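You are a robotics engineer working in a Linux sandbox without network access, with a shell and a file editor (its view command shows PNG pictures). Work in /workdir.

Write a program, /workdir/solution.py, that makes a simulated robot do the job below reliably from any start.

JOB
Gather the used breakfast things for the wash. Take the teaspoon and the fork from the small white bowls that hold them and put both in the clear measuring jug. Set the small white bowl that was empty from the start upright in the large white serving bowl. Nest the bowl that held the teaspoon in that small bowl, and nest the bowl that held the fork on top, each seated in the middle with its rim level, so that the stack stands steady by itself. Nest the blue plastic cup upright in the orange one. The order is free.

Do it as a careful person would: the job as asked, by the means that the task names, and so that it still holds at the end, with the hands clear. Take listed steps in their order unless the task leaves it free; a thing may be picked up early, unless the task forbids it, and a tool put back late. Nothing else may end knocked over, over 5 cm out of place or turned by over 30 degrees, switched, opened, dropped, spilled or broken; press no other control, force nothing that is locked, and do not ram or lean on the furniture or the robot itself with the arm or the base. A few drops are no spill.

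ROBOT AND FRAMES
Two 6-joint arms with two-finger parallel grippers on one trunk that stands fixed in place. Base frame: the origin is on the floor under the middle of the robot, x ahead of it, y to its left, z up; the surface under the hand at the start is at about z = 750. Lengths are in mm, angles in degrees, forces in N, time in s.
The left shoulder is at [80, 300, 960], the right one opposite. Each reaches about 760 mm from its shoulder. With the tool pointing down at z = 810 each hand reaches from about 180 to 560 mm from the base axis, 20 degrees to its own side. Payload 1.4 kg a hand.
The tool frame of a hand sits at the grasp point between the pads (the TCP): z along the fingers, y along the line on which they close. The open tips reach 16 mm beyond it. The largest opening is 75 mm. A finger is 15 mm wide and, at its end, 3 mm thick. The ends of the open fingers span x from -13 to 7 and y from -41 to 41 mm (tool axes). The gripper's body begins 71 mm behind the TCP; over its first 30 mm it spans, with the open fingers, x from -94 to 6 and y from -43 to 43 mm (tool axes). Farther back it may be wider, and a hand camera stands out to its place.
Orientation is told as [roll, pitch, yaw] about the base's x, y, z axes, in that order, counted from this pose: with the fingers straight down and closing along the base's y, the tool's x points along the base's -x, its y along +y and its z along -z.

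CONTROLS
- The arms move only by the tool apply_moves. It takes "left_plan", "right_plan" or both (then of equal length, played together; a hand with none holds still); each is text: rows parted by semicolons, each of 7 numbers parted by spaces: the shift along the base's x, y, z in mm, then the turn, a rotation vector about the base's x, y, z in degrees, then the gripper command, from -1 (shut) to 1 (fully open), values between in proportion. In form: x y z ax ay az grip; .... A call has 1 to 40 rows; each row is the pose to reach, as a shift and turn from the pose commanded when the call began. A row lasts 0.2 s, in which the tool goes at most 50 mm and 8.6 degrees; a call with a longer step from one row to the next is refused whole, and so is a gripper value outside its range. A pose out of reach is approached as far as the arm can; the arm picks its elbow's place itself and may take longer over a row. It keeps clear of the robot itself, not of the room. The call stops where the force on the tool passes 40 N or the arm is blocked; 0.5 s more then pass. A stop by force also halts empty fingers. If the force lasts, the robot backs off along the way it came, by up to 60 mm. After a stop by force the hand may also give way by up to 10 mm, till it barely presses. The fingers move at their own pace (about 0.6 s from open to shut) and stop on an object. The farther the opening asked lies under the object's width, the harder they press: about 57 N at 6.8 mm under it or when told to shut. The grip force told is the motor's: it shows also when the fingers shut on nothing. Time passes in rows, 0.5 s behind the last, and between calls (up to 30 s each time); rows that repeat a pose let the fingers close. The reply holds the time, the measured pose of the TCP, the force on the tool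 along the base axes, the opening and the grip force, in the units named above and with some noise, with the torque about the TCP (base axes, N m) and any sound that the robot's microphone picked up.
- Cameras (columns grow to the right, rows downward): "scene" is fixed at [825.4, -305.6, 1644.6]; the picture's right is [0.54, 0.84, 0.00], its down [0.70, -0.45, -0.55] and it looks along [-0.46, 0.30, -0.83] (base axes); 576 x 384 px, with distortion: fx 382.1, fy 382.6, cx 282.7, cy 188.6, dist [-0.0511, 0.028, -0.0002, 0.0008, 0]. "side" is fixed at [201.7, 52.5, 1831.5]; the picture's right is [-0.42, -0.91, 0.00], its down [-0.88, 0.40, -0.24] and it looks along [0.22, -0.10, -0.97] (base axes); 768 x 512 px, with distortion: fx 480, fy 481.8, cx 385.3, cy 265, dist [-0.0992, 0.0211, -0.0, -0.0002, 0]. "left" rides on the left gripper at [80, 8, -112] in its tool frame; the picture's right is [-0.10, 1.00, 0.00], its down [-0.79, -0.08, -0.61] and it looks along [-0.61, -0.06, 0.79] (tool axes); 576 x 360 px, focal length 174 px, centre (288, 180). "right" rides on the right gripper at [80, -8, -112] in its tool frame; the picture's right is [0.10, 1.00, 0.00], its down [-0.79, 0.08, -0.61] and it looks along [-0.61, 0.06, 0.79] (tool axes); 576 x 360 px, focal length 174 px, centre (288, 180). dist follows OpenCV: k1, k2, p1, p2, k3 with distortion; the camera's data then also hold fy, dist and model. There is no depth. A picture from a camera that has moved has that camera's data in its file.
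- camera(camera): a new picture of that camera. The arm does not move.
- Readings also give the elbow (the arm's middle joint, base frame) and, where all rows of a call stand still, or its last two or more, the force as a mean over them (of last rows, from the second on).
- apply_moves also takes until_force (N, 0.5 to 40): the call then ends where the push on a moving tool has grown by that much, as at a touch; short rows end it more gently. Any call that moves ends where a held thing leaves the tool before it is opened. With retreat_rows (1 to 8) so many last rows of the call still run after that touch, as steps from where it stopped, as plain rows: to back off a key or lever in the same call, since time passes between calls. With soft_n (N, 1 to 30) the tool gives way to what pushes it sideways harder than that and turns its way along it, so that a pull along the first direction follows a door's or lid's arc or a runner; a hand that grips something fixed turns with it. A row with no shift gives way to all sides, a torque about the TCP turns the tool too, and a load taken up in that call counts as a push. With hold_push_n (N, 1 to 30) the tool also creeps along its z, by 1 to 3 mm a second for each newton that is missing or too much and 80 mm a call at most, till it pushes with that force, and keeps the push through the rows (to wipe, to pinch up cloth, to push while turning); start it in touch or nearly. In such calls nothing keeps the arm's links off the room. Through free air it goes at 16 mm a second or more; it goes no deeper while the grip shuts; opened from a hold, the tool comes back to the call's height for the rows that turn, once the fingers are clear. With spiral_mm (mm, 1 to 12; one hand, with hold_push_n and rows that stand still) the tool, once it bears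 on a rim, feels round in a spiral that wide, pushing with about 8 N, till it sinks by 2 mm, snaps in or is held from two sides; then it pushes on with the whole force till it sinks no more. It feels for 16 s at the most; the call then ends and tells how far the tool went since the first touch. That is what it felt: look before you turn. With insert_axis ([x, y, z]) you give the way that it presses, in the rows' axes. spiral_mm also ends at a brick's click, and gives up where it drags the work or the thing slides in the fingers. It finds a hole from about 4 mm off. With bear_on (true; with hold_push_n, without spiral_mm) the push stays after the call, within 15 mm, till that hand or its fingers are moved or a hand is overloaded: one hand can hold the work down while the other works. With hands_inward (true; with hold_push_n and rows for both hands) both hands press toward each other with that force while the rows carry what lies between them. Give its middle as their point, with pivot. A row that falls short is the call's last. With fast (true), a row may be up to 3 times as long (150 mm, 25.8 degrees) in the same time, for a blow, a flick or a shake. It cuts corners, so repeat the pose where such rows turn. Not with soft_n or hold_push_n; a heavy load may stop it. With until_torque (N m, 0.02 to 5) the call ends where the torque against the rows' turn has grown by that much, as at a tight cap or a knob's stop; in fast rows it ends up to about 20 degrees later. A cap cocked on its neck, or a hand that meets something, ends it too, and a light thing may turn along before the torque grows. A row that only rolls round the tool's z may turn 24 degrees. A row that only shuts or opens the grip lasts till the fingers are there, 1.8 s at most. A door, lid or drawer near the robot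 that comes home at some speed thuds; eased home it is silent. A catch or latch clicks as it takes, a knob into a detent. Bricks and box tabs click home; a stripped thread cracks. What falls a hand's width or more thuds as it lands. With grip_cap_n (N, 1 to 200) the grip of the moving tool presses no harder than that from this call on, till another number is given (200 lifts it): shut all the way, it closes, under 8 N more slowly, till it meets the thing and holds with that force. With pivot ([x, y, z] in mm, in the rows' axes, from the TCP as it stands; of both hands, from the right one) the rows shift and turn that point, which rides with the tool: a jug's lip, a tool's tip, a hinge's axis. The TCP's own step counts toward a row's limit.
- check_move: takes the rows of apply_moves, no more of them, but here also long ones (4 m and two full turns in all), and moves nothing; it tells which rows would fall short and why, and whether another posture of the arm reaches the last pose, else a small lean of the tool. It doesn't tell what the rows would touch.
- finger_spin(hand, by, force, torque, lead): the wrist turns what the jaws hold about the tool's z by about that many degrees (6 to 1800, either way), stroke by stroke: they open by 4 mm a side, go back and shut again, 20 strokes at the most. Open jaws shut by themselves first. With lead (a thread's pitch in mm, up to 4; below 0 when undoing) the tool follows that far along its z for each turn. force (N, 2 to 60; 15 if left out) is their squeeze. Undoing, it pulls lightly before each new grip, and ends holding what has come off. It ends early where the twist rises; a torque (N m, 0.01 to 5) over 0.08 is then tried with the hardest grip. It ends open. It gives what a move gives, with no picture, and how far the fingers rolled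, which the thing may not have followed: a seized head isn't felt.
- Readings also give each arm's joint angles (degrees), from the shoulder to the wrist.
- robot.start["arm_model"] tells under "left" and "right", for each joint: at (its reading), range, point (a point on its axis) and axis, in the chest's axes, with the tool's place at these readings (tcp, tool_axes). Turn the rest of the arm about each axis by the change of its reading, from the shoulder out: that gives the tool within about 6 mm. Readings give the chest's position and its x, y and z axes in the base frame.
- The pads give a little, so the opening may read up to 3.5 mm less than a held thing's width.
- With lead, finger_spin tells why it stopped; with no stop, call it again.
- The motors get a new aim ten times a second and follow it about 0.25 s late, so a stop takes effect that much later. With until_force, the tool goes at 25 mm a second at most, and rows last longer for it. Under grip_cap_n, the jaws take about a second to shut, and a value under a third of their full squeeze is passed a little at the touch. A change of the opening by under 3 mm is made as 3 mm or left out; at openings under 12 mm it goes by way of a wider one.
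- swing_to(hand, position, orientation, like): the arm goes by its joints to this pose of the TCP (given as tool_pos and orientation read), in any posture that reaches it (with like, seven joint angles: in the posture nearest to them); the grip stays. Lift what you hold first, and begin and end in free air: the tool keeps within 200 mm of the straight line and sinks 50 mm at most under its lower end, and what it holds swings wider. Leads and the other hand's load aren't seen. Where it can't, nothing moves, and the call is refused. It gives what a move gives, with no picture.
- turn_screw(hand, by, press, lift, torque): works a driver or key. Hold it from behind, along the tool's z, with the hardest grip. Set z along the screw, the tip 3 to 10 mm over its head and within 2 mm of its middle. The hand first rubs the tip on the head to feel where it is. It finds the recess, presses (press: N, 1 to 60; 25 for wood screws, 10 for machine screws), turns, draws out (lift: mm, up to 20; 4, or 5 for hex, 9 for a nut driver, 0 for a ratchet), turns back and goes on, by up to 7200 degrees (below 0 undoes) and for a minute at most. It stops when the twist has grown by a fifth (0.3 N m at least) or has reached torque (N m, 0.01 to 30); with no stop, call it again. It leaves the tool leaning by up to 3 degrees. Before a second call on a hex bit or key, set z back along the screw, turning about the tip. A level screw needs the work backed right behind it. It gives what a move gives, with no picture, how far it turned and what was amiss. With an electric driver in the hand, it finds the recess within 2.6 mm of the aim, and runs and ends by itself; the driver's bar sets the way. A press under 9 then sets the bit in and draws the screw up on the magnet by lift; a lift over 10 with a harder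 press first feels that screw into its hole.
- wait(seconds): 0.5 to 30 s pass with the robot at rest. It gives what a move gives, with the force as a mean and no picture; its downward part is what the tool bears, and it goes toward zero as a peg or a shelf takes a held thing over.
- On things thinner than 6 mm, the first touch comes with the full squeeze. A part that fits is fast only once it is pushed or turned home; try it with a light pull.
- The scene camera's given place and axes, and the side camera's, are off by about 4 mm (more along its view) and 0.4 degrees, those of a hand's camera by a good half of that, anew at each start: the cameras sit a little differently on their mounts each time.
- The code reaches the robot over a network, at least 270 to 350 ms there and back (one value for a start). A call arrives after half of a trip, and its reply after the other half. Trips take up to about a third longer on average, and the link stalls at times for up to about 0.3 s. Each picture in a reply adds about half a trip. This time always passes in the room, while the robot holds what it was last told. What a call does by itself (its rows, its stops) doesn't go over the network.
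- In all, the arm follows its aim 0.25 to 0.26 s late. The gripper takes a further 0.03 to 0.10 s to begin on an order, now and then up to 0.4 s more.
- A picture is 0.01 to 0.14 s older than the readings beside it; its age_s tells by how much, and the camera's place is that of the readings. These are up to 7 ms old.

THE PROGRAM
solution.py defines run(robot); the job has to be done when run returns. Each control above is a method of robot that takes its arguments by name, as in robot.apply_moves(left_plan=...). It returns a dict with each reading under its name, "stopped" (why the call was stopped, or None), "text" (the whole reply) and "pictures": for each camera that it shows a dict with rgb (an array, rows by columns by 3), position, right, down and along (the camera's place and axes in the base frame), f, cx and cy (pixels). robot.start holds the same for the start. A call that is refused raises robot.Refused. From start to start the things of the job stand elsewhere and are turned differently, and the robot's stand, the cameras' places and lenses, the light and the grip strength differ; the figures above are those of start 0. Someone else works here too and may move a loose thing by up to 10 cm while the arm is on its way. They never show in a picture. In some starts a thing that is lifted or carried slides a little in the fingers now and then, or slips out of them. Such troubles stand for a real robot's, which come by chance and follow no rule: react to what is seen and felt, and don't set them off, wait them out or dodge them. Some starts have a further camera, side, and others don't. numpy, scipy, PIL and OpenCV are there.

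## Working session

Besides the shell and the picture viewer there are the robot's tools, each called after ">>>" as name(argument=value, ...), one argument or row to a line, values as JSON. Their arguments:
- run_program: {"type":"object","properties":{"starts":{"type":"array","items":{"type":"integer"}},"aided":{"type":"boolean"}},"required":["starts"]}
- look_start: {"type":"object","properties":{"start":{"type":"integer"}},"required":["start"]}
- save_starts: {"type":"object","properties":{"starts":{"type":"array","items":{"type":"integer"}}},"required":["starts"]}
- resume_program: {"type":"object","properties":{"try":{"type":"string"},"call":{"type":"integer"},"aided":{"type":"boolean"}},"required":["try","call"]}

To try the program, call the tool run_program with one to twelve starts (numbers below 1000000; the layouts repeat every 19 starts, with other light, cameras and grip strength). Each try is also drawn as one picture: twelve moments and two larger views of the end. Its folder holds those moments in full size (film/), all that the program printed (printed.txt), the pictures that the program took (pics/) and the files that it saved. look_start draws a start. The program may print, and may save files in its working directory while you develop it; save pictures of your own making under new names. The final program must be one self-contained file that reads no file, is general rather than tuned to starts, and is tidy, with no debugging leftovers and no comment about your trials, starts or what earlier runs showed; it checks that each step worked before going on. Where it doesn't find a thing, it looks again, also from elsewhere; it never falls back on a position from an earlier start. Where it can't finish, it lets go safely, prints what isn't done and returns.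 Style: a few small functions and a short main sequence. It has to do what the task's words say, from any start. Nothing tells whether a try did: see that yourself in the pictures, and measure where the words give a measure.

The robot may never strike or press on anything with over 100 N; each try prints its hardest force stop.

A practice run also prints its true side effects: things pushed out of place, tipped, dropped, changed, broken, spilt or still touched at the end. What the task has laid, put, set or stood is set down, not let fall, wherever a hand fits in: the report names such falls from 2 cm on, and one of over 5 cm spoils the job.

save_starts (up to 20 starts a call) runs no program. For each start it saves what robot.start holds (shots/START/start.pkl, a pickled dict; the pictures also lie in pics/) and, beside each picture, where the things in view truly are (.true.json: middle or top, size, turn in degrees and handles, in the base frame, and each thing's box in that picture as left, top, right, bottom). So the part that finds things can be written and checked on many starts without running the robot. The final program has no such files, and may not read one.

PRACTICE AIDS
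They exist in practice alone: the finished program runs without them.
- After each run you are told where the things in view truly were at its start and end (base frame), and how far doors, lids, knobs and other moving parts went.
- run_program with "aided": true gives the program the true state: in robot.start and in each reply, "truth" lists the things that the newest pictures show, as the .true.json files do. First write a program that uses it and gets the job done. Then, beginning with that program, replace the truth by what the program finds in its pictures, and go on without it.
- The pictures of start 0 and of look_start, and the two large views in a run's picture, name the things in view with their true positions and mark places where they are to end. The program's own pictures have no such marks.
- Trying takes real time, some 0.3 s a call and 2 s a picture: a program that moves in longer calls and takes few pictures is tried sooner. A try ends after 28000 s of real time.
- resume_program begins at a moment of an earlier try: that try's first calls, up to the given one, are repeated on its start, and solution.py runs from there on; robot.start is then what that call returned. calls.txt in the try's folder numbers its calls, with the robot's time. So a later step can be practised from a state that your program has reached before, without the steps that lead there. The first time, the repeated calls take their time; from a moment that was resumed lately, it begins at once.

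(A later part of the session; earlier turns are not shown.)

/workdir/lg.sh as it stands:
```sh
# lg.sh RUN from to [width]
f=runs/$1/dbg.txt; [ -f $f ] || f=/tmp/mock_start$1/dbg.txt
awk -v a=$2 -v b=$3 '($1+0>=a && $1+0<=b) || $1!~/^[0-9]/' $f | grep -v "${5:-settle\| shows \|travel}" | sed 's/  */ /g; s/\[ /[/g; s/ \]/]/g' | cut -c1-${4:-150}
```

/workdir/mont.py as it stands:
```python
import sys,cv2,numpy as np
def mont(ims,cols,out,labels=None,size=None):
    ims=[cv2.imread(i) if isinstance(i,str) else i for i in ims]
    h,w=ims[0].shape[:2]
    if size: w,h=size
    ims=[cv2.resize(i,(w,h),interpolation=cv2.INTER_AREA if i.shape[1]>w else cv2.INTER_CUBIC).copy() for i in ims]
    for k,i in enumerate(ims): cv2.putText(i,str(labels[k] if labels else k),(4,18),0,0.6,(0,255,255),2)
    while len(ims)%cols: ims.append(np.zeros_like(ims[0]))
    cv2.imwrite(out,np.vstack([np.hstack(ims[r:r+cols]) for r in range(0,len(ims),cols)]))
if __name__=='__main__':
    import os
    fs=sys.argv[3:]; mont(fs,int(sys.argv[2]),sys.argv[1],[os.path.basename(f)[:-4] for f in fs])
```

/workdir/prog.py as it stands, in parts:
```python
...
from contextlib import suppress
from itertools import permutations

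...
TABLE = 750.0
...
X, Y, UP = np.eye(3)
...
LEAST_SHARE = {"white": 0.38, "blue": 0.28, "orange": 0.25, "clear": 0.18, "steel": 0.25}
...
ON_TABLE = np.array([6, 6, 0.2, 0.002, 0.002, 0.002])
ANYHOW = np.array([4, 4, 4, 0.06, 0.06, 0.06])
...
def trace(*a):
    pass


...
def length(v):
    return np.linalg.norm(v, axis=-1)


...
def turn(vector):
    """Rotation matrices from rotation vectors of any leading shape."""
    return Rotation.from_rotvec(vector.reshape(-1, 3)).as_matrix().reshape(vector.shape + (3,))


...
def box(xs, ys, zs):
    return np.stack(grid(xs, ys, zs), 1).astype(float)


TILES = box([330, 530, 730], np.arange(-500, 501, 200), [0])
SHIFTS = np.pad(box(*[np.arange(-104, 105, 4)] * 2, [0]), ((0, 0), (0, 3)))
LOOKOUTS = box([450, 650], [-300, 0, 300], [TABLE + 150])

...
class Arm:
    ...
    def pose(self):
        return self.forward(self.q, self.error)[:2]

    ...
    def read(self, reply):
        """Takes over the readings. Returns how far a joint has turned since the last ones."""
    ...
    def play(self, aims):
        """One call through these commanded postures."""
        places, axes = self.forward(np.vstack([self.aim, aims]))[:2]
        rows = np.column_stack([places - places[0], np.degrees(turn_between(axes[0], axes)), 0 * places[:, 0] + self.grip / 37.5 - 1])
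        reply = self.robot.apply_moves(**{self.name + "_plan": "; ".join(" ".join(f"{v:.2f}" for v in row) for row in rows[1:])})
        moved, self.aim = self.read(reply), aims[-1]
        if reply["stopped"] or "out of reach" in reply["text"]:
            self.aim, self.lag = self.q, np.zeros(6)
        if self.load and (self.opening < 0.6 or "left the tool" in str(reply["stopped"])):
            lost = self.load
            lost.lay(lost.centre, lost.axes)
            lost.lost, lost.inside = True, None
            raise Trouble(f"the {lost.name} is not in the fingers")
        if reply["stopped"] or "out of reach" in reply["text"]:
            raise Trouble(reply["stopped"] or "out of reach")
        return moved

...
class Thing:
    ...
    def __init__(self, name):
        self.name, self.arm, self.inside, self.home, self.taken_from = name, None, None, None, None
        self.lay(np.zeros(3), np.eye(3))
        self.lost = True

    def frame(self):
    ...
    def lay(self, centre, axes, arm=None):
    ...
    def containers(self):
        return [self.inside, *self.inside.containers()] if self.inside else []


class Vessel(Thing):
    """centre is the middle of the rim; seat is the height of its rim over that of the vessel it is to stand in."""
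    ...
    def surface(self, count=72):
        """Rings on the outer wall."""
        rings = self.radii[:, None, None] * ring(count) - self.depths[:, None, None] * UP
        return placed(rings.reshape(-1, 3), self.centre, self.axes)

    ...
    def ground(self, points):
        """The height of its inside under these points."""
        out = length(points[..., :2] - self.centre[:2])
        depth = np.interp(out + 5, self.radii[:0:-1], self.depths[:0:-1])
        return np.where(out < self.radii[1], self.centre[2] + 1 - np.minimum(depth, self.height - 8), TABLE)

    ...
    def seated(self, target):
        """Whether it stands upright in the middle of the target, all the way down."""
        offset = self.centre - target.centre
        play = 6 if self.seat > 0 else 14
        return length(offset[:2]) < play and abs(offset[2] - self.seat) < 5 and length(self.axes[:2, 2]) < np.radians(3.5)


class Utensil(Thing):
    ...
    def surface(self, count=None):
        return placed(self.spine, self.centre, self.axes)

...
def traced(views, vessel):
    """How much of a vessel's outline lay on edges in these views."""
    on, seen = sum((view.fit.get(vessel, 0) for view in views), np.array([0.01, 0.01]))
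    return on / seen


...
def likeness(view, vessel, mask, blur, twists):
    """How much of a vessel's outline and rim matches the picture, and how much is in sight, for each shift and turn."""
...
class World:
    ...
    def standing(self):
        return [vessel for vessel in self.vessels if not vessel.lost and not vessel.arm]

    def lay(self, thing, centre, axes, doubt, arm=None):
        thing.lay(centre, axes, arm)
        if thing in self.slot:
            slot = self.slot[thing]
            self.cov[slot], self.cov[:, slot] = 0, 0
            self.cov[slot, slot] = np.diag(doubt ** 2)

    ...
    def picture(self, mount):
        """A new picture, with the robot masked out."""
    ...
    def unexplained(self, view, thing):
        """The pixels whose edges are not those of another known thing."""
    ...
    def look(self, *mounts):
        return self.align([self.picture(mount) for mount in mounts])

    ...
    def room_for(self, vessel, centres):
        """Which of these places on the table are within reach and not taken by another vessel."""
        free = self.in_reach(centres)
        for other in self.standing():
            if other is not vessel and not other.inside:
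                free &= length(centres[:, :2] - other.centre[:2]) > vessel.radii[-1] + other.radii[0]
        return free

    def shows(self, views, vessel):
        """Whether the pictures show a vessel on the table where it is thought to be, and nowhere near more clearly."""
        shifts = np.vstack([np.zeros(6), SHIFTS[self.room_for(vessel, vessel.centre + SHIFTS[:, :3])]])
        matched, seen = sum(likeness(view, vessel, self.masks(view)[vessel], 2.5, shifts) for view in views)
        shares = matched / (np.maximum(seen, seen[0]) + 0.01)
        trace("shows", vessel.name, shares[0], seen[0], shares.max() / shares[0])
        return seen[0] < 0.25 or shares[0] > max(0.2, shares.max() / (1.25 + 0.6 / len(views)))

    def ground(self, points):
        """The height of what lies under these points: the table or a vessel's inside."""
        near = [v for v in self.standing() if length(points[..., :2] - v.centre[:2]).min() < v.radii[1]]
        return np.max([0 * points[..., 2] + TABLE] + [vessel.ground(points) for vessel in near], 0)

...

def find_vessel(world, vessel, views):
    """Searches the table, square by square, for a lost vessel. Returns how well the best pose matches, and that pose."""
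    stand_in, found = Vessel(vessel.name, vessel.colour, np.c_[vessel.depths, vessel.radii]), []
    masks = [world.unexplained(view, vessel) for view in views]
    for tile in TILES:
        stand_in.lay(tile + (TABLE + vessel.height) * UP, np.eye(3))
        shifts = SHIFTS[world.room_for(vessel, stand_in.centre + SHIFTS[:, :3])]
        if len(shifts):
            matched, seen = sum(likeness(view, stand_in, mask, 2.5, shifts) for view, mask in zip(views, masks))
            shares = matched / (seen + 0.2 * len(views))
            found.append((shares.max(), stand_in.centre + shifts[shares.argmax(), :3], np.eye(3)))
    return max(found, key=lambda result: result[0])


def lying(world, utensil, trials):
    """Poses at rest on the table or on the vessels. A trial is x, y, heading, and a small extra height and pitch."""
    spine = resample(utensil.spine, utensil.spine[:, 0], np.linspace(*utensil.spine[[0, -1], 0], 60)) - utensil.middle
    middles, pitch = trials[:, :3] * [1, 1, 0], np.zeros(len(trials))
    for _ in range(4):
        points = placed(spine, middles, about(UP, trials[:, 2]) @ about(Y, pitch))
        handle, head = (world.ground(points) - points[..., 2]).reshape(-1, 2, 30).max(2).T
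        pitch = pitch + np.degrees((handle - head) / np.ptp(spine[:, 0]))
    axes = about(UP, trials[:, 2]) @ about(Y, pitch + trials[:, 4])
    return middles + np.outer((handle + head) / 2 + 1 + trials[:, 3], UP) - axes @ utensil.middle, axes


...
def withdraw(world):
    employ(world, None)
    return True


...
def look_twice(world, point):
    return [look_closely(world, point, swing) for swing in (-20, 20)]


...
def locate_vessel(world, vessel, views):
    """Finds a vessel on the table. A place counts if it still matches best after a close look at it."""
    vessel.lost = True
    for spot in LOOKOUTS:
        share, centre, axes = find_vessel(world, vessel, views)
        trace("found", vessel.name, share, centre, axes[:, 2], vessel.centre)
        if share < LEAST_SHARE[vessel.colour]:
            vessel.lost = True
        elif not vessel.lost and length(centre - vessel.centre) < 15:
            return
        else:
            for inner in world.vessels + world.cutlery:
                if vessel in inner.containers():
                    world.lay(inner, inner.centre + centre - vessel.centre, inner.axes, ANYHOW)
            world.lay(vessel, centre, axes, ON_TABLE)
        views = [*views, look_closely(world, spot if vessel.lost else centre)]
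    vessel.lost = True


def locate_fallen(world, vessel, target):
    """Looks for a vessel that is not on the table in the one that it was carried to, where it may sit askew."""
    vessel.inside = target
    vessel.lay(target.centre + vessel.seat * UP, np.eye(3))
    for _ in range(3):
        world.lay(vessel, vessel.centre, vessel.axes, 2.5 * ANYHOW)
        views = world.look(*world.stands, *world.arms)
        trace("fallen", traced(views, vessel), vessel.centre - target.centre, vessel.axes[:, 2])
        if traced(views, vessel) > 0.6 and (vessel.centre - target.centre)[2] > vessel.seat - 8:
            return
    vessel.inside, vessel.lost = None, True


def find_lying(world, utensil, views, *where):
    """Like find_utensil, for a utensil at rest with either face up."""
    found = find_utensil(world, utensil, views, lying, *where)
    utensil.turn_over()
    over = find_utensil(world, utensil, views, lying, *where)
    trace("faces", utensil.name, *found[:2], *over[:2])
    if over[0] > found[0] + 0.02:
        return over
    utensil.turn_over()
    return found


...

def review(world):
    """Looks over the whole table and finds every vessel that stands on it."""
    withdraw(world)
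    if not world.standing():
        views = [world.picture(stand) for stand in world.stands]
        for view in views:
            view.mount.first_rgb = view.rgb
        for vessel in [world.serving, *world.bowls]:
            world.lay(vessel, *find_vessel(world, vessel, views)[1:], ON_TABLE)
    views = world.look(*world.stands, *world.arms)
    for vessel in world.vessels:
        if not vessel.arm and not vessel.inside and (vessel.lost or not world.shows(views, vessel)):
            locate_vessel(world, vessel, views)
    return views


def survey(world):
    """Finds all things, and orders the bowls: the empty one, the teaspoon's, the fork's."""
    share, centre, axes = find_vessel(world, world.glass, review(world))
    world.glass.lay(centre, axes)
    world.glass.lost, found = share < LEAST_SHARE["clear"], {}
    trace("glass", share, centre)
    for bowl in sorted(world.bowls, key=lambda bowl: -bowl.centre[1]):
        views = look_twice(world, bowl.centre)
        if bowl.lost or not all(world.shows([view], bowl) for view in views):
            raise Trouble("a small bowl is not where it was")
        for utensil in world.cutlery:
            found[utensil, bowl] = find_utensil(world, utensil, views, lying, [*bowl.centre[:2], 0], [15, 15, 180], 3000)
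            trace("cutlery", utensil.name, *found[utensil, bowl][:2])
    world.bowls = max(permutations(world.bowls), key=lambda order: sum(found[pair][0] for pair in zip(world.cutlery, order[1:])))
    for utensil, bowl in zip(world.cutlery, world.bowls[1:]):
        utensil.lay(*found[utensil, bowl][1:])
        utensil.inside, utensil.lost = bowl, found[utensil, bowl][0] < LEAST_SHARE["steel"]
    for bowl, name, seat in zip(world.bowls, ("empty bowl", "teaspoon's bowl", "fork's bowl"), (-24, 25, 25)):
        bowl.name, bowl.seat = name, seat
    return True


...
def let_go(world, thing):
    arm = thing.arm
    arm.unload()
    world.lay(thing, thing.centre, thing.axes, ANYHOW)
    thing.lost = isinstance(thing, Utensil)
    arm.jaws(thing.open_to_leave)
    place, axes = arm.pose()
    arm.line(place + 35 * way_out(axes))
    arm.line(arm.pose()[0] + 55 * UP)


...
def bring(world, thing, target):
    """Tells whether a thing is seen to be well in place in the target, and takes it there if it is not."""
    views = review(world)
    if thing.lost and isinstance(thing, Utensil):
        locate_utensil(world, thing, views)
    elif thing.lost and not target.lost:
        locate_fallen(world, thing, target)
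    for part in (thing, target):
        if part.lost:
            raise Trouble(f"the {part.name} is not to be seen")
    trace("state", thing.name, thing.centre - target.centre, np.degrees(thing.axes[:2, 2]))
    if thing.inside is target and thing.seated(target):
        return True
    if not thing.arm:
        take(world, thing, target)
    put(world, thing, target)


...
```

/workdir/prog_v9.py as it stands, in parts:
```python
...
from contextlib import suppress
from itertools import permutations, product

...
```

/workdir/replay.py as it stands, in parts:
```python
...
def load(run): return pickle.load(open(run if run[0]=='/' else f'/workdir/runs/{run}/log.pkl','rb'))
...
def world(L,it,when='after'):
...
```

```bash
cd /workdir; for r in 034_start87 034_start88 034_start90 034_start91 034_start92 033_start81; do echo == $r; grep -n "SABOTAGE" runs/$r/dbg.txt | head -1; n=$(grep "SABOTAGE" runs/$r/dbg.txt | head -1 | cut -d' ' -f1); ./lg.sh $r $n $((n+40)) 150 "settle\|travel\|moving\|closely\|shows" | head -12; done
```

```text
== 034_start87
120:114 SABOTAGE empty bowl -70 0 115 0 0 t
114 SABOTAGE empty bowl -70 0 115 0 0 t
118 TROUBLE the empty bowl is not in the fingers
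121 T cerea[641,191,792] y-62 t0 z758
124 look sc 0.81 si 0.88 le 0.77 ri 0.84
124 found empty bowl 0.13 [706. 4. 817.] [0. 0. 1.] [591.4 199.7 1001.6]
127 look ri [463. -300.1 949.1] d [1. -1.9 0.7] o 75.0 0.87
127 found empty bowl 0.12 [710. 4. 817.] [0. 0. 1.] [591.4 199.7 1001.6]
132 look le [443.5 13.7 944.7] d [1.6 5.1 -4.9] o 20.0 0.84
132 found empty bowl 0.13 [710. 24. 817.] [0. 0. 1.] [591.3 199.7 1001.7]
135 look le [465.5 296.5 957.5] d [2.4 -3.2 2.8] o 20.0 0.77
135 found empty bowl 0.13 [718. 28. 817.] [0. 0. 1.] [591.3 199.7 1001.7]
140 look ri [586.6 -292.5 958.2] d [-1. 1.9 0.4] o 75.0 0.72
== 034_start88
91:70 SABOTAGE empty bowl -115 0 115 0 0 t
70 SABOTAGE empty bowl -115 0 115 0 0 t
74 TROUBLE the empty bowl is not in the fingers
77 T cerea[660,201,792] y-14 t0 z758
79 look sc 0.78 le 0.77 ri 0.86
79 found empty bowl 0.13 [290. -440. 817.] [0. 0. 1.] [542.2 193. 1002.7]
82 look ri [463.1 -305.3 953.6] d [1.6 -4.8 1.5] o 74.9 0.89
82 found empty bowl 0.12 [290. -440. 817.] [0. 0. 1.] [542.2 193. 1002.7]
85 look ri [435.1 -4.8 951.9] d [-5.1 1.8 -1.2] o 74.9 0.83
85 found empty bowl 0.12 [290. -440. 817.] [0. 0. 1.] [542.2 193. 1002.7]
90 look le [463.3 299.7 946.6] d [0.4 0.3 -3.3] o 20.1 0.73
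90 found empty bowl 0.13 [754. 336. 817.] [0. 0. 1.] [542.2 193. 1002.7]
95 look ri [590.1 -302.5 962.] d [2.6 -2. 4.3] o 74.9 0.68
== 034_start90
219:214 SABOTAGE teaspoon's bowl -35 -35 66 0 0 t
214 SABOTAGE teaspoon's bowl -35 -35 66 0 0 t
218 TROUBLE the teaspoon's bowl is not in the fingers
221 T cerea[654,207,792] y-90 t0 z758 cerea[646,203,820] y-6 t7 z774
224 look sc 0.69 si 0.70 le 0.70 ri 0.77
224 found teaspoon's bowl 0.13 [770. -560. 817.] [0. 0. 1.] [622.2 163.4 983.3]
227 look ri [447. -306. 948.5] d [-0.1 -1.6 -0.6] o 19.5 0.67
227 found teaspoon's bowl 0.12 [758. -572. 817.] [0. 0. 1.] [622.2 163.4 983.3]
231 look ri [429.3 -11.9 954.9] d [0.3 2.2 1.3] o 19.5 0.67
231 found teaspoon's bowl 0.12 [758. -572. 817.] [0. 0. 1.] [622.2 163.4 983.3]
236 look le [453.8 299.9 953.2] d [2.5 1.4 1.6] o 20.0 0.71
236 found teaspoon's bowl 0.12 [758. -572. 817.] [0. 0. 1.] [622.2 163.4 983.3]
241 look ri [585.6 -303.1 959.] d [-0.3 0.3 0.9] o 19.5 0.73
== 034_start91
215:193 SABOTAGE teaspoon's bowl -65 -65 66 0 0 t
193 SABOTAGE teaspoon's bowl -65 -65 66 0 0 t
197 TROUBLE the teaspoon's bowl is not in the fingers
200 T cerea[579,252,869] y2 t37 z782
202 look sc 0.77 le 0.71 ri 0.78
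202 found teaspoon's bowl 0.19 [778. 48. 817.] [0. 0. 1.] [603.2 227.8 986.4]
205 look ri [443.1 -299.8 950.] d [-2.4 0.3 0.8] o 75.0 0.70
205 found teaspoon's bowl 0.18 [778. 48. 817.] [0. 0. 1.] [603.2 227.8 986.4]
208 look ri [431. -13.7 951.7] d [1.2 -2. -1.4] o 75.0 0.75
208 found teaspoon's bowl 0.17 [766. 544. 817.] [0. 0. 1.] [603.2 227.8 986.4]
213 look le [462.8 300.7 951.3] d [0.3 1.1 1.2] o 20.0 0.77
213 found teaspoon's bowl 0.15 [778. 48. 817.] [0. 0. 1.] [603.2 227.8 986.4]
218 look ri [584.4 -299.3 959.2] d [-2.2 0.4 1.8] o 75.0 0.75
== 034_start92
221:195 SABOTAGE teaspoon's bowl -100 -95 66 0 0 t
195 SABOTAGE teaspoon's bowl -100 -95 66 0 0 t
199 TROUBLE the teaspoon's bowl is not in the fingers
202 T cerea[560,150,798] y-33 t38 z717
204 look sc 0.84 le 0.73 ri 0.75
204 found teaspoon's bowl 0.35 [546. 136. 817.] [0. 0. 1.] [545.6 201.7 983.4]
207 look ri [447.3 -302.4 948.6] d [-1.5 -2.3 -0.8] o 75.0 0.73
207 found teaspoon's bowl 0.36 [546. 136. 817.] [0. 0. 1.] [545.6 201.7 983.4]
212 look le [432.8 18.5 948.8] d [2.2 3.6 -1.3] o 20.0 0.71
212 found teaspoon's bowl 0.33 [546. 136. 817.] [0. 0. 1.] [545.6 201.7 983.4]
215 look le [464.6 296.8 957.6] d [3.8 -4.4 2.5] o 20.0 0.80
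215 found teaspoon's bowl 0.31 [546. 136. 817.] [0. 0. 1.] [545.6 201.7 983.4]
221 look ri [586.7 -297. 952.] d [-0. 1.8 -0.1] o 75.0 0.84
== 033_start81
94:75 SABOTAGE blue cup 14 0 72 0 0 t
75 SABOTAGE blue cup 14 0 72 0 0 t
79 TROUBLE the blue cup is not in the fingers
82 T plast[690,-166,880] y114 t32 z812
85 look sc 0.81 si 0.85 le 0.85 ri 0.83
85 found blue cup 0.14 [766. -468. 850.] [0. 0. 1.] [717.1 -168.9 1008.]
88 look ri [459.1 -299.3 950.8] d [-2.8 -1.3 0.4] o 20.2 0.81
88 found blue cup 0.14 [670. -516. 850.] [0. 0. 1.] [717.1 -168.9 1008.]
93 look le [429.1 17.6 945.8] d [-0.6 2. -1.2] o 74.9 0.71
93 found blue cup 0.13 [670. -516. 850.] [0. 0. 1.] [717.1 -168.9 1008.]
96 look le [452.2 300.1 955.1] d [1.1 -0.6 1.6] o 74.9 0.77
96 found blue cup 0.13 [766. -468. 850.] [0. 0. 1.] [717.1 -168.9 1008.]
101 look ri [587.6 -296.2 955.6] d [-0.5 2.6 -1.1] o 20.2 0.60
```

```bash
cd /workdir; cat > an61.py <<'EOF'
import replay as R, prog as P, numpy as np, sys, time
from prog import *
from multiprocessing import Pool
CASES=[('034_start87',124),('034_start88',79),('034_start90',224),('034_start91',202),('034_start92',204),('033_start81',85),('032_start81',0)]
def tilts(step,most):
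    v=box(*[np.arange(-most,most+1,step)]*2,[0]); return turn(np.radians(v[length(v)<=most+1]))
def find(world,vessel,views,spot,T,blur,pitch):
    stand_in, found = Vessel(vessel.name, vessel.colour, np.c_[vessel.depths, vessel.radii]), []
    masks = [world.unexplained(view, vessel) for view in views]
    for axes in T:
        stand_in.lay(np.r_[spot[:2],TABLE+vessel.height], axes)
        shifts=np.pad(box(*[np.arange(-104,105,pitch)]*2,[0]),((0,0),(0,3)))
        points=stand_in.surface(24)+shifts[:,None,:3]
        shifts[:,2]=(world.ground(points)-points[...,2]).max(1)
        matched, seen = sum(likeness(view, stand_in, mask, blur, shifts) for view, mask in zip(views, masks))
        shares = matched / (seen + 0.2 * len(views))
        found.append((shares.max(), stand_in.centre + shifts[shares.argmax(), :3], axes))
    return sorted(found,key=lambda r:-r[0])
def job(c):
    run,call=c; L=R.load(run)
    if not call: call=int([l for l in open(f'runs/{run}/dbg.txt') if 'TROUBLE' in l][0].split()[0])+7
    it=min((i for i in L['items'] if len(i['views'])>2),key=lambda it:abs(it['call']-call)); w,views=R.world(L,it)
    v=[v for v in w.vessels if v.lost][0]; out=[run+' '+str([(t['centre'],t['tilt']) for t in it['views'][0]['truth'] if t['name'][:3] in('cer','pla') and length(np.array(t['centre'])[:2]-v.centre[:2])<120])]
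    for blur,step,pitch in ((4,12,4),(2.5,8,4)):
        t=time.time(); f=find(w,v,views,v.centre,tilts(step,48),blur,pitch)
        out+=[f'   {blur} {time.time()-t:.0f}s '+' | '.join(f"{s:.2f} {c-a[:,2]*v.height/2} {np.degrees(a[:2,2])}" for s,c,a in f[:3])]
    return '\n'.join(out)
if __name__=='__main__':
    for o in Pool(2).map(job,CASES): print(o)
EOF
time OMP_NUM_THREADS=1 python3 an61.py
```

```text
034_start87 [([641.0, 191.0, 792.0], 0)]
   4 14s 0.48 [643.4 191.7 792.5] [0. 0.] | 0.46 [646.4 191.7 798.3] [-11.9  -0. ] | 0.45 [646.3 188.8 800.1] [-11.8  11.8]
   2.5 34s 0.50 [643.4 191.7 792.5] [0. 0.] | 0.49 [644.1 191.7 796.5] [-8. -0.] | 0.47 [643.4 196.4 796.5] [ 0. -8.]
034_start88 [([660.0, 201.0, 792.0], 0)]
   4 12s 0.33 [653.2 197.  798.3] [-11.9  -0. ] | 0.33 [646.2 197.  792.6] [0. 0.] | 0.32 [653.1 195.9 800.2] [-11.8 -11.8]
   2.5 30s 0.33 [650.9 193.7 798. ] [-7.9 -7.9] | 0.33 [650.9 197.  796.6] [-8. -0.] | 0.31 [655.5 201.  799.8] [-15.8  -0. ]
034_start90 [([654.0, 207.0, 792.0], 0), ([646.0, 203.0, 820.0], 7)]
   4 15s 0.37 [642.2 199.4 819.2] [0. 0.] | 0.33 [639.2 203.4 820.1] [11.9  0. ] | 0.32 [639.3 206.3 819. ] [ 11.8 -11.8]
   2.5 36s 0.38 [642.2 199.4 819.2] [0. 0.] | 0.37 [641.5 203.4 821.2] [8. 0.] | 0.33 [646.9 203.4 826. ] [-8. -0.]
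034_start91 [([651.0, 302.0, 792.0], 0), ([579.0, 252.0, 869.0], 37)]
   4 13s 0.36 [588.1 243.  873.2] [32.7 21.8] | 0.31 [583.7 249.2 871.6] [33.4 11.1] | 0.30 [590.5 244.6 873.2] [21.8 32.7]
   2.5 34s 0.40 [586.  242.8 872.1] [29.5 22.1] | 0.39 [585.7 247.  867. ] [30. 15.] | 0.33 [582.3 243.2 873.7] [35.7 21.4]
034_start92 [([560.0, 150.0, 798.0], 38)]
   4 13s 0.45 [540.1 153.3 796.3] [-11.1 -33.4] | 0.42 [541.6 154.6 800.6] [  0.  -42.6] | 0.39 [542.3 156.8 798.2] [-21.8 -32.7]
   2.5 33s 0.46 [545.7 154.6 800.7] [ -7.1 -42.4] | 0.43 [542.1 155.  797.9] [-14.5 -36.3] | 0.40 [545.6 150.6 800.6] [  0.  -42.6]
033_start81 [([690.0, -166.0, 880.0], 32)]
   4 9s 0.49 [ 681.4 -164.9  875.6] [-23.3  -0. ] | 0.41 [ 690.5 -164.9  890.2] [-33.7  -0. ] | 0.39 [ 694.2 -164.9  888.7] [-42.6  -0. ]
   2.5 22s 0.48 [ 685.4 -164.9  865.6] [-23.3  -0. ] | 0.43 [ 683.6 -164.9  880.1] [-30.4  -0. ] | 0.40 [ 689.2 -164.9  888.1] [-36.8  -0. ]
032_start81 [([691.0, -166.0, 881.0], 31)]
   4 9s 0.44 [ 684.9 -167.7  880.7] [-23.3  -0. ] | 0.42 [ 690.  -163.7  890.2] [-33.7  -0. ] | 0.38 [ 697.7 -163.7  893.8] [-42.6  -0. ]
   2.5 20s 0.43 [ 684.9 -167.7  880.7] [-23.3  -0. ] | 0.38 [ 692.7 -163.7  892.8] [-36.8  -0. ] | 0.37 [ 697.7 -163.7  893.8] [-42.6  -0. ]
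real	2m35.328s
user	4m41.331s
sys	0m11.552s
```

```bash
cd /workdir; cp prog.py prog_v10.py; python3 - <<'EOF'
s=open('prog.py').read()
def rep(a,b,n=1):
    global s
    assert s.count(a)==n,(a,s.count(a))
    s=s.replace(a,b)
rep("from itertools import permutations","from itertools import permutations, product")
rep('''LOOKOUTS = box''','''TILTS = turn(np.radians([tilt for tilt in box(*[np.arange(-48, 49, 12)] * 2, [0]) if length(tilt) < 50]))
LOOKOUTS = box''')
rep('''            lost.lost, lost.inside = True, None
''','''            lost.lost, lost.fell, lost.inside = True, True, None
''')
rep('''        self.lay(np.zeros(3), np.eye(3))
        self.lost = True
''','''        self.lay(np.zeros(3), np.eye(3))
        self.lost, self.fell = True, False
''')
rep('''        """Whether it stands upright in the middle of the target, all the way down."""
        offset = self.centre - target.centre
        play = 6 if self.seat > 0 else 14
        return length(offset[:2]) < play and abs(offset[2] - self.seat) < 5 and length(self.axes[:2, 2]) < np.radians(3.5)
''','''        """Whether it was set down upright in the middle of the target, all the way down."""
        offset, tilt = self.centre - target.centre, np.degrees(length(self.axes[:2, 2]))
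        return not self.fell and length(offset[:2]) < (6 if self.seat > 0 else 9) and abs(offset[2] - self.seat) < 5 and tilt < 3.5
''')
a=s.index('def find_vessel('); b=s.index('def lying(')
s=s[:a]+'''def find_vessel(world, vessel, views, fallen=False):
    """Searches for a vessel: upright all over the table, or at rest with any tilt round where it fell.

    Returns how well the best pose matches, and that pose.
    """
    stand_in, found = Vessel(vessel.name, vessel.colour, np.c_[vessel.depths, vessel.radii]), []
    masks = [world.unexplained(view, vessel) for view in views]
    for spot, axes in product([vessel.centre], TILTS) if fallen else product(TILES, [np.eye(3)]):
        stand_in.lay(np.r_[spot[:2], TABLE + vessel.height], axes)
        if fallen:
            points = stand_in.surface(24) + SHIFTS[:, None, :3]
            shifts = SHIFTS + np.outer((world.ground(points) - points[..., 2]).max(1), np.r_[UP, 0, 0, 0])
        else:
            shifts = SHIFTS[world.room_for(vessel, stand_in.centre + SHIFTS[:, :3])]
        if len(shifts):
            matched, seen = sum(likeness(view, stand_in, mask, 3 if fallen else 2.5, shifts) for view, mask in zip(views, masks))
            shares = matched / (seen + 0.2 * len(views))
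            found.append((shares.max(), stand_in.centre + shifts[shares.argmax(), :3], axes))
    return max(found, key=lambda result: result[0])


'''+s[b:]
rep('''    """Finds a vessel on the table. A place counts if it still matches best after a close look at it."""
    vessel.lost = True
''','''    """Finds a vessel on the table. A place counts if it still matches best after a further look at it."""
''')
a=s.index('def locate_fallen('); b=s.index('def find_lying(')
s=s[:a]+'''def locate_fallen(world, vessel, views):
    """Looks whether a vessel that has fallen lies in or against another one."""
    share, centre, axes = find_vessel(world, vessel, views + look_twice(world, vessel.centre), fallen=True)
    foot = centre - vessel.height * axes[:, 2]
    below = [other for other in world.standing() if length((foot - other.centre)[:2]) < other.radii[0]]
    trace("fallen", share, centre, axes[:, 2], [v.name for v in below])
    if share > LEAST_SHARE[vessel.colour] - 0.1 and (below or axes[2, 2] < 0.95):
        vessel.inside = max(below, key=lambda other: len(other.containers()), default=None)
        for _ in range(3):
            world.lay(vessel, centre, axes, 2 * ANYHOW)
            match, centre, axes = traced(world.look(*world.stands, *world.arms), vessel), vessel.centre, vessel.axes
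            trace("fallen", match, centre, axes[:, 2])
            if match > 0.6:
                return
        vessel.inside, vessel.lost = None, True


'''+s[b:]
a=s.index('def review('); b=s.index('def survey(')
s=s[:a]+'''def find_landmarks(world):
    """Finds the white bowls, by which the cameras are aligned: first in the fixed pictures, with the arms in two places."""
    views = [world.picture(stand) for stand in world.stands]
    withdraw(world)
    views += [world.picture(stand) for stand in world.stands]
    for view in views:
        view.mount.first_rgb = view.rgb
    for bowl in [world.serving, *world.bowls]:
        world.lay(bowl, *find_vessel(world, bowl, views)[1:], ON_TABLE)
    views = world.look(*world.stands, *world.arms)
    for bowl in [*world.bowls, world.serving]:
        locate_vessel(world, bowl, views)


def review(world):
    """Looks over the whole table and finds every vessel that is not where it was."""
    if not world.standing():
        find_landmarks(world)
    withdraw(world)
    views = world.look(*world.stands, *world.arms)
    for vessel in world.vessels:
        if not vessel.arm and not vessel.inside and (vessel.lost or not world.shows(views, vessel)):
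            vessel.lost = True
            if vessel.fell:
                locate_fallen(world, vessel, views)
            if vessel.lost:
                locate_vessel(world, vessel, views)
    return views


'''+s[b:]
rep('''        if bowl.lost or not all(world.shows([view], bowl) for view in views):
            raise''','''        bowl.lost = bowl.lost or not all(world.shows([view], bowl) for view in views)
        if bowl.lost:
            raise''')
rep('''    elif thing.lost and not target.lost:
        locate_fallen(world, thing, target)
''','')
rep('''    thing.lost = isinstance(thing, Utensil)
    arm.jaws''','''    thing.lost, thing.fell = isinstance(thing, Utensil), False
    arm.jaws''')
open('prog.py','w').write(s)
EOF
cat mock.py | head -80
```

```text
# crude offline stand-in for the robot: kinematics, painted vessels, no physics. Only to exercise code paths.
import numpy as np,cv2,pickle,importlib.util,json,sys,os
from scipy.spatial.transform import Rotation as Ro
spec=importlib.util.spec_from_file_location('Q','/workdir/prog_v2.py'); Q=importlib.util.module_from_spec(spec); spec.loader.exec_module(Q)
class Refused(Exception): pass
class Mock:
    Refused=Refused
    def __init__(s,start,events=None):
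        s.start=pickle.load(open(f'/workdir/shots/{start}/start.pkl','rb')); s.events=events or (lambda m,kind,arm:None); s.calls=0
        s.arms={n:Q.Arm(s,n) for n in('left','right')}; s.pose={n:list(a.forward(a.q)[:2]) for n,a in s.arms.items()}
        s.cmd=dict(s.pose); s.open={n:75. for n in s.arms}; s.held={n:None for n in s.arms}; s.mount={}
        for n in s.arms:
            v=Q.View(n,s.start['pictures'][n]); p,ax=s.pose[n]; s.mount[n]=(ax.T@(v.place-p),ax.T@v.axes)
        import glob
        T={}
        for f in glob.glob(f'/workdir/shots/{start}/pics/*.true.json'):
            d=json.load(open(f)); 
            for t in (d if isinstance(d,list) else d.get('things',[])):
                if 'centre' in t: T[(t['name'],tuple(t['centre']))]=t
        s.things=[]; tops=[k[1] for k in T if k[0]=='plastic beaker']; cups=[k[1] for k in T if k[0]=='plastic cup']
        for (n,c),t in T.items():
            c=np.array(c,float); th=None
            if n=='cereal bowl' and c[2]>770: th=Q.Vessel('bowl','white',Q.BOWL)
            if n=='serving bowl': th=Q.Vessel('serving','white',Q.SERVING_BOWL)
            if n=='measuring jug': th=Q.Vessel('jug','clear',Q.JUG)
            if n=='plastic cup': th=Q.Vessel('cup','blue' if c[1]==min(x[1] for x in cups) else 'orange',Q.CUP)
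            if th: th.centre=np.r_[c[:2],750+th.height]; s.things.append(th)
            if n in('teaspoon','fork'):
                th=Q.Utensil(n,Q.FORK if n=='fork' else Q.TEASPOON); th.axes=Q.about(Q.UP,-90.); th.centre=np.r_[c[0],c[1]+45,823 if n=='fork' else 809]; s.things.append(th)
        for n in s.start['pictures']: s.start['pictures'][n]=s.camera(n)['pictures'][n]
    def reply(s,stopped=None):
        r=dict(stopped=stopped,text='',pictures={},time=s.calls)
        for n,a in s.arms.items():
            p,ax=s.pose[n]; a.q=a.solve(p,ax,np.zeros(9),a.q)[0]
            r[n+'_tool_pos']=list(p); r[n+'_orientation']=list(Ro.from_matrix(ax@Q.TOOL_DOWN).as_euler('xyz',degrees=True))
            r[n+'_joint angles']=list(np.insert(np.degrees(a.q),2,0)); r[n+'_opening']=s.open[n]; r[n+'_ft_force']=[0,0,0]
        return r
    def rest(s,th):
        if isinstance(th,Q.Vessel):
            under=[v for v in s.things if v is not th and isinstance(v,Q.Vessel) and Q.length((v.centre-th.centre)[:2])<(60 if v.name=='serving' else 15)]
            top=max(under,key=lambda v:v.centre[2]+40*(v.name!='serving'),default=None)
            th.centre=np.r_[th.centre[:2],750+th.height if top is None else top.centre[2]+(-24 if top.name=='serving' else 44 if th.name=='cup' else 25)]; th.axes=np.eye(3)
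        elif not any(v.name=='jug' and Q.length((v.centre-th.centre)[:2])<60 for v in s.things):
            th.axes=Q.about(Q.UP,np.degrees(np.arctan2(th.axes[1,0],th.axes[0,0]))); th.centre=np.r_[th.centre[:2],756]
    def wait(s,seconds): return s.reply()
    def apply_moves(s,**k):
        s.calls+=1; n=[x for x in k if x.endswith('_plan')][0][:-5]; rows=np.array([r.split() for r in k[n+'_plan'].split(';')],float)
        d=np.diff(np.vstack([0*rows[0],rows]),axis=0)
        if len(rows)>40 or Q.length(d[:,:3]).max()>50 or Q.length(d[:,3:6]).max()>8.6 or abs(rows[:,6]).max()>1: raise Refused('bad rows')
        a=s.arms[n]; p0,ax0=s.cmd[n]; play=np.radians([0.25, 0.8, 0.45, 0.33, 0.38, 0.32])
        for r in rows:
            s.cmd[n]=[p0+r[:3],Q.turn(np.radians(r[3:6]))@ax0]; qc=a.solve(*s.cmd[n],np.zeros(9),a.q)[0]; a.q=np.clip(a.q,qc-play,qc+play)
        p,ax=s.pose[n]=list(a.forward(a.q)[:2]); want=(rows[-1,6]+1)*37.5; th=s.held[n]
        if th: th.axes=ax@th.hold[1].T; th.centre=p-th.axes@th.hold[0]
        if want<1 and s.open[n]>10:
            near=lambda t:Q.length((t.surface()[:72] if isinstance(t,Q.Vessel) else t.surface())-p-8*ax[:,2]).min()
            th=min(s.things,key=near); s.open[n]=0
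            if near(th)<22: s.held[n]=th; th.hold=(th.axes.T@(p-th.centre),th.axes.T@ax); s.open[n]=4. if isinstance(th,Q.Vessel) else 8.
        elif want>=1:
            if th: s.held[n]=None; s.rest(th)
            s.open[n]=want
        return s.reply(s.events(s,'move',n))
    def camera(s,camera):
        s.calls+=1; pic=dict(s.start['pictures'][camera])
        if camera in s.arms:
            p,ax=s.pose[camera]; pic['position']=p+ax@s.mount[camera][0]; pic['right'],pic['down'],pic['along']=(ax@s.mount[camera][1]).T
        v=Q.View(camera,pic); im=np.zeros(v.rgb.shape,np.uint8); im[:]=(130,75,45)
        def fill(pts,col,im=im):
            if ((pts-v.place)@v.axes[:,2]).min()>5: cv2.fillConvexPoly(im,cv2.convexHull(np.int32(np.clip(v.project(pts),-3000,3000)*16)),col,cv2.LINE_AA,4)
        COL=dict(white=((190,190,185),(235,235,230)),blue=((25,45,90),(10,20,50)),orange=((220,90,20),(150,55,10)),clear=((145,100,75),(150,110,85)))
        ves=[t for t in s.things if isinstance(t,Q.Vessel)]
        def key(t):
            base=min((o for o in ves if Q.length((o.centre-t.centre)[:2])<30),key=lambda o:o.centre[2]-o.height); return (-round(Q.length(base.centre-v.place)),t.centre[2]-t.height)
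        done=[]
        for t in sorted(ves,key=key):
            lay=im.copy(); fill(t.surface(),COL[t.colour][0],lay); fill(t.surface()[:72],COL[t.colour][1],lay); m=np.ones(im.shape[:2],np.uint8)
            for o in done:
                if Q.length((o.centre-t.centre)[:2])<30 and t.centre[2]-t.height<o.centre[2]:
                    a=np.zeros_like(m); b=np.zeros_like(m); fill(o.surface(),1,a); fill(o.surface()[:72],1,b); m[(a>0)&(b==0)]=0
            im[m>0]=lay[m>0]; done.append(t)
```

>>> run_program(
  starts=[88,89,90,91,92],
  aided=true,
)

```text
start 88: the program ran to its end; ended at 274 s after 150 calls; force stops 0; side effects: none; picture: runs/035_start88/film.png
truly, at the start (base frame, mm): teaspoon middle [430.0, -21.0, 814.0], turned -90.0 degrees; measuring jug middle [642.0, -111.0, 822.0], turned 171.0 degrees; fork middle [450.0, -230.0, 828.0], turned -90.0 degrees; cereal bowl middle [430.0, 190.0, 784.0], turned -90.0 degrees; serving bowl middle [650.0, 200.0, 800.0], turned -90.0 degrees; cereal bowl middle [430.0, -20.0, 784.0], turned -90.0 degrees; cereal bowl top [430.0, 190.0, 758.0], turned -90.0 degrees; cereal bowl middle [450.0, -230.0, 784.0], turned -90.0 degrees; bowl top [430.0, -20.0, 758.0], turned -90.0 degrees; plastic cup middle [583.0, -243.0, 800.0], turned -15.0 degrees; plastic beaker top [711.0, -272.0, 754.0], turned 96.0 degrees; plastic cup middle [711.0, -272.0, 800.0], turned 96.0 degrees; tumbler middle [660.0, -525.0, 796.0], turned -90.0 degrees; tumbler middle [672.0, -618.0, 796.0], turned -90.0 degrees
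truly, at the end (base frame, mm): teaspoon middle [430.0, -21.0, 814.0], turned -90.0 degrees; measuring jug middle [642.0, -111.0, 822.0], turned 171.0 degrees; fork middle [450.0, -230.0, 828.0], turned -90.0 degrees; cereal bowl middle [652.0, 199.0, 792.0], turned -19.0 degrees; serving bowl middle [650.0, 199.0, 800.0], turned -91.0 degrees; cereal bowl middle [430.0, -20.0, 784.0], turned -90.0 degrees; cereal bowl top [652.0, 199.0, 766.0], turned -19.0 degrees; cereal bowl middle [450.0, -230.0, 784.0], turned -90.0 degrees; bowl top [430.0, -20.0, 758.0], turned -90.0 degrees; plastic cup middle [583.0, -243.0, 800.0], turned -15.0 degrees; plastic beaker top [711.0, -272.0, 754.0], turned 96.0 degrees
calls 150 BAD 0 stops 0 | 78  empty bowl is not in the fingers

start 89: the program ran to its end; ended at 283 s after 148 calls; force stops 0; side effects: none; picture: runs/035_start89/film.png
truly, at the start (base frame, mm): teaspoon middle [330.0, -71.0, 814.0], turned -90.0 degrees; measuring jug middle [494.0, -94.0, 822.0], turned 80.0 degrees; fork middle [350.0, -280.0, 828.0], turned -90.0 degrees; cereal bowl middle [330.0, 140.0, 784.0], turned -90.0 degrees; serving bowl middle [550.0, 150.0, 800.0], turned -90.0 degrees; cereal bowl middle [330.0, -70.0, 784.0], turned -90.0 degrees; cereal bowl top [330.0, 140.0, 758.0], turned -90.0 degrees; cereal bowl middle [350.0, -280.0, 784.0], turned -90.0 degrees; bowl top [330.0, -70.0, 758.0], turned -90.0 degrees; plastic cup middle [581.0, -390.0, 800.0], turned -116.0 degrees; plastic beaker top [498.0, -270.0, 754.0], turned 40.0 degrees; plastic cup middle [498.0, -270.0, 800.0], turned 40.0 degrees; tumbler middle [560.0, -575.0, 796.0], turned -90.0 degrees; hanging loop middle [704.0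, -104.0, 753.0]; microfibre cloth middle [665.0, -36.0, 768.0], its own corners [[556.0, -4.0, 755.0], [665.0, -40.0, 753.0], [713.0, -77.0, 753.0], [667.0, -40.0, 791.0]], 31% lying open; tumbler middle [572.0, -668.0, 796.0], turned -90.0 degrees
truly, at the end (base frame, mm): teaspoon middle [330.0, -71.0, 814.0], turned -90.0 degrees; measuring jug middle [494.0, -94.0, 822.0], turned 80.0 degrees; fork middle [350.0, -280.0, 828.0], turned -90.0 degrees; cereal bowl middle [550.0, 151.0, 792.0], turned 132.0 degrees; serving bowl middle [551.0, 150.0, 800.0], turned -90.0 degrees; cereal bowl middle [330.0, -70.0, 784.0], turned -90.0 degrees; cereal bowl top [550.0, 151.0, 766.0], turned 132.0 degrees; cereal bowl middle [350.0, -280.0, 784.0], turned -90.0 degrees; bowl top [330.0, -70.0, 758.0], turned -90.0 degrees; plastic cup middle [581.0, -390.0, 800.0], turned -116.0 degrees; plastic beaker top [498.0, -270.0, 754.0], turned 40.0 degrees; plastic cup middle [498.0, -270.0, 800.0], turned 40.0 degrees
calls 148 BAD 0 stops 0 | 79  empty bowl is not in the fingers

start 90: the program ran to its end; ended at 544 s after 316 calls; force stops 0; side effects: none; picture: runs/035_start90/film.png
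truly, at the start (base frame, mm): teaspoon middle [430.0, -21.0, 814.0], turned -90.0 degrees; measuring jug middle [605.0, -87.0, 822.0], turned -88.0 degrees; fork middle [450.0, -230.0, 828.0], turned -90.0 degrees; cereal bowl middle [430.0, 190.0, 784.0], turned -90.0 degrees; serving bowl middle [650.0, 200.0, 800.0], turned -90.0 degrees; cereal bowl middle [430.0, -20.0, 784.0], turned -90.0 degrees; cereal bowl top [430.0, 190.0, 758.0], turned -90.0 degrees; cereal bowl middle [450.0, -230.0, 784.0], turned -90.0 degrees; bowl top [430.0, -20.0, 758.0], turned -90.0 degrees; plastic cup middle [622.0, -251.0, 800.0], turned 93.0 degrees; plastic beaker top [719.0, -242.0, 754.0], turned -180.0 degrees; plastic cup middle [719.0, -242.0, 800.0], turned -180.0 degrees; tumbler middle [660.0, -525.0, 796.0], turned -90.0 degrees; tumbler middle [672.0, -618.0, 796.0], turned -90.0 degrees
truly, at the end (base frame, mm): teaspoon middle [615.0, -55.0, 815.0], turned -174.0 degrees; measuring jug middle [604.0, -84.0, 822.0], turned -85.0 degrees; fork middle [450.0, -230.0, 828.0], turned -90.0 degrees; cereal bowl middle [652.0, 201.0, 792.0], turned -90.0 degrees; serving bowl middle [650.0, 200.0, 800.0], turned -90.0 degrees; cereal bowl middle [652.0, 200.0, 817.0], turned 3.0 degrees; cereal bowl top [652.0, 201.0, 766.0], turned -90.0 degrees; cereal bowl middle [450.0, -230.0, 784.0], turned -90.0 degrees; bowl top [652.0, 200.0, 791.0], turned 3.0 degrees; plastic cup middle [622.0, -251.0, 800.0], turned 93.0 degrees; plastic beaker top [719.0, -242.0, 754.0], turned -180.0 degrees
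calls 316 BAD 0 stops 0 | 238  teaspoon's bowl is not in the fingers

start 91: the program ran to its end; ended at 509 s after 284 calls; force stops 0; side effects: none; picture: runs/035_start91/film.png
truly, at the start (base frame, mm): teaspoon middle [430.0, 79.0, 814.0], turned -90.0 degrees; measuring jug middle [581.0, 54.0, 822.0], turned 91.0 degrees; fork middle [450.0, -130.0, 828.0], turned -90.0 degrees; cereal bowl middle [430.0, 290.0, 784.0], turned -90.0 degrees; serving bowl middle [650.0, 300.0, 800.0], turned -90.0 degrees; cereal bowl middle [430.0, 80.0, 784.0], turned -90.0 degrees; cereal bowl top [430.0, 290.0, 758.0], turned -90.0 degrees; cereal bowl middle [450.0, -130.0, 784.0], turned -90.0 degrees; bowl top [430.0, 80.0, 758.0], turned -90.0 degrees; plastic cup middle [655.0, -310.0, 800.0], turned 22.0 degrees; plastic beaker top [656.0, -207.0, 754.0], turned 94.0 degrees; plastic cup middle [656.0, -207.0, 800.0], turned 94.0 degrees; tumbler middle [660.0, -425.0, 796.0], turned -90.0 degrees; tumbler middle [672.0, -518.0, 796.0], turned -90.0 degrees; microfibre cloth middle [765.0, 114.0, 768.0], its own corners [[656.0, 146.0, 755.0], [765.0, 110.0, 753.0], [813.0, 73.0, 753.0], [767.0, 110.0, 791.0]], 31% lying open
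truly, at the end (base frame, mm): teaspoon middle [597.0, 28.0, 816.0], turned 157.0 degrees; measuring jug middle [581.0, 54.0, 822.0], turned 91.0 degrees; fork middle [450.0, -130.0, 828.0], turned -90.0 degrees; cereal bowl middle [648.0, 298.0, 792.0], turned -82.0 degrees; serving bowl middle [650.0, 300.0, 800.0], turned -90.0 degrees; cereal bowl middle [647.0, 297.0, 817.0], turned -1.0 degrees; cereal bowl top [648.0, 298.0, 766.0], turned -82.0 degrees; cereal bowl middle [450.0, -130.0, 784.0], turned -90.0 degrees; bowl top [647.0, 297.0, 791.0], turned -1.0 degrees; plastic cup middle [655.0, -310.0, 800.0], turned 22.0 degrees; plastic beaker top [656.0, -207.0, 754.0], turned 94.0 degrees
calls 284 BAD 0 stops 1 | 119  empty bowl is not where it was 216  teaspoon's bowl is not in the fingers

start 92: the program ran to its end; ended at 491 s after 281 calls; force stops 0; side effects: none; picture: runs/035_start92/film.png
truly, at the start (base frame, mm): teaspoon middle [430.0, 79.0, 814.0], turned -90.0 degrees; measuring jug middle [610.0, 5.0, 822.0], turned -90.0 degrees; fork middle [450.0, -130.0, 828.0], turned -90.0 degrees; cereal bowl middle [430.0, 290.0, 784.0], turned -90.0 degrees; serving bowl middle [650.0, 300.0, 800.0], turned -90.0 degrees; cereal bowl middle [430.0, 80.0, 784.0], turned -90.0 degrees; cereal bowl top [430.0, 290.0, 758.0], turned -90.0 degrees; cereal bowl middle [450.0, -130.0, 784.0], turned -90.0 degrees; bowl top [430.0, 80.0, 758.0], turned -90.0 degrees; plastic cup middle [702.0, -280.0, 800.0], turned -138.0 degrees; plastic beaker top [690.0, -132.0, 754.0], turned -89.0 degrees; tumbler middle [660.0, -425.0, 796.0], turned -90.0 degrees; plastic cup middle [690.0, -132.0, 800.0], turned -89.0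 degrees; tumbler middle [672.0, -518.0, 796.0], turned -90.0 degrees; microfibre cloth middle [765.0, 114.0, 768.0], its own corners [[656.0, 146.0, 755.0], [765.0, 110.0, 753.0], [813.0, 73.0, 753.0], [767.0, 110.0, 791.0]], 31% lying open
truly, at the end (base frame, mm): teaspoon middle [621.0, 14.0, 813.0], turned 163.0 degrees; measuring jug middle [610.0, 5.0, 822.0], turned -90.0 degrees; fork middle [450.0, -130.0, 828.0], turned -90.0 degrees; cereal bowl middle [647.0, 298.0, 792.0], turned -45.0 degrees; serving bowl middle [650.0, 301.0, 800.0], turned -91.0 degrees; cereal bowl middle [648.0, 302.0, 817.0], turned 97.0 degrees; cereal bowl top [647.0, 298.0, 766.0], turned -45.0 degrees; cereal bowl middle [450.0, -130.0, 784.0], turned -90.0 degrees; bowl top [648.0, 302.0, 791.0], turned 97.0 degrees; plastic cup middle [702.0, -280.0, 800.0], turned -138.0 degrees; plastic beaker top [690.0, -132.0, 754.0], turned -89.0 degrees
calls 281 BAD 0 stops 1 | 212  teaspoon's bowl is not in the fingers
```

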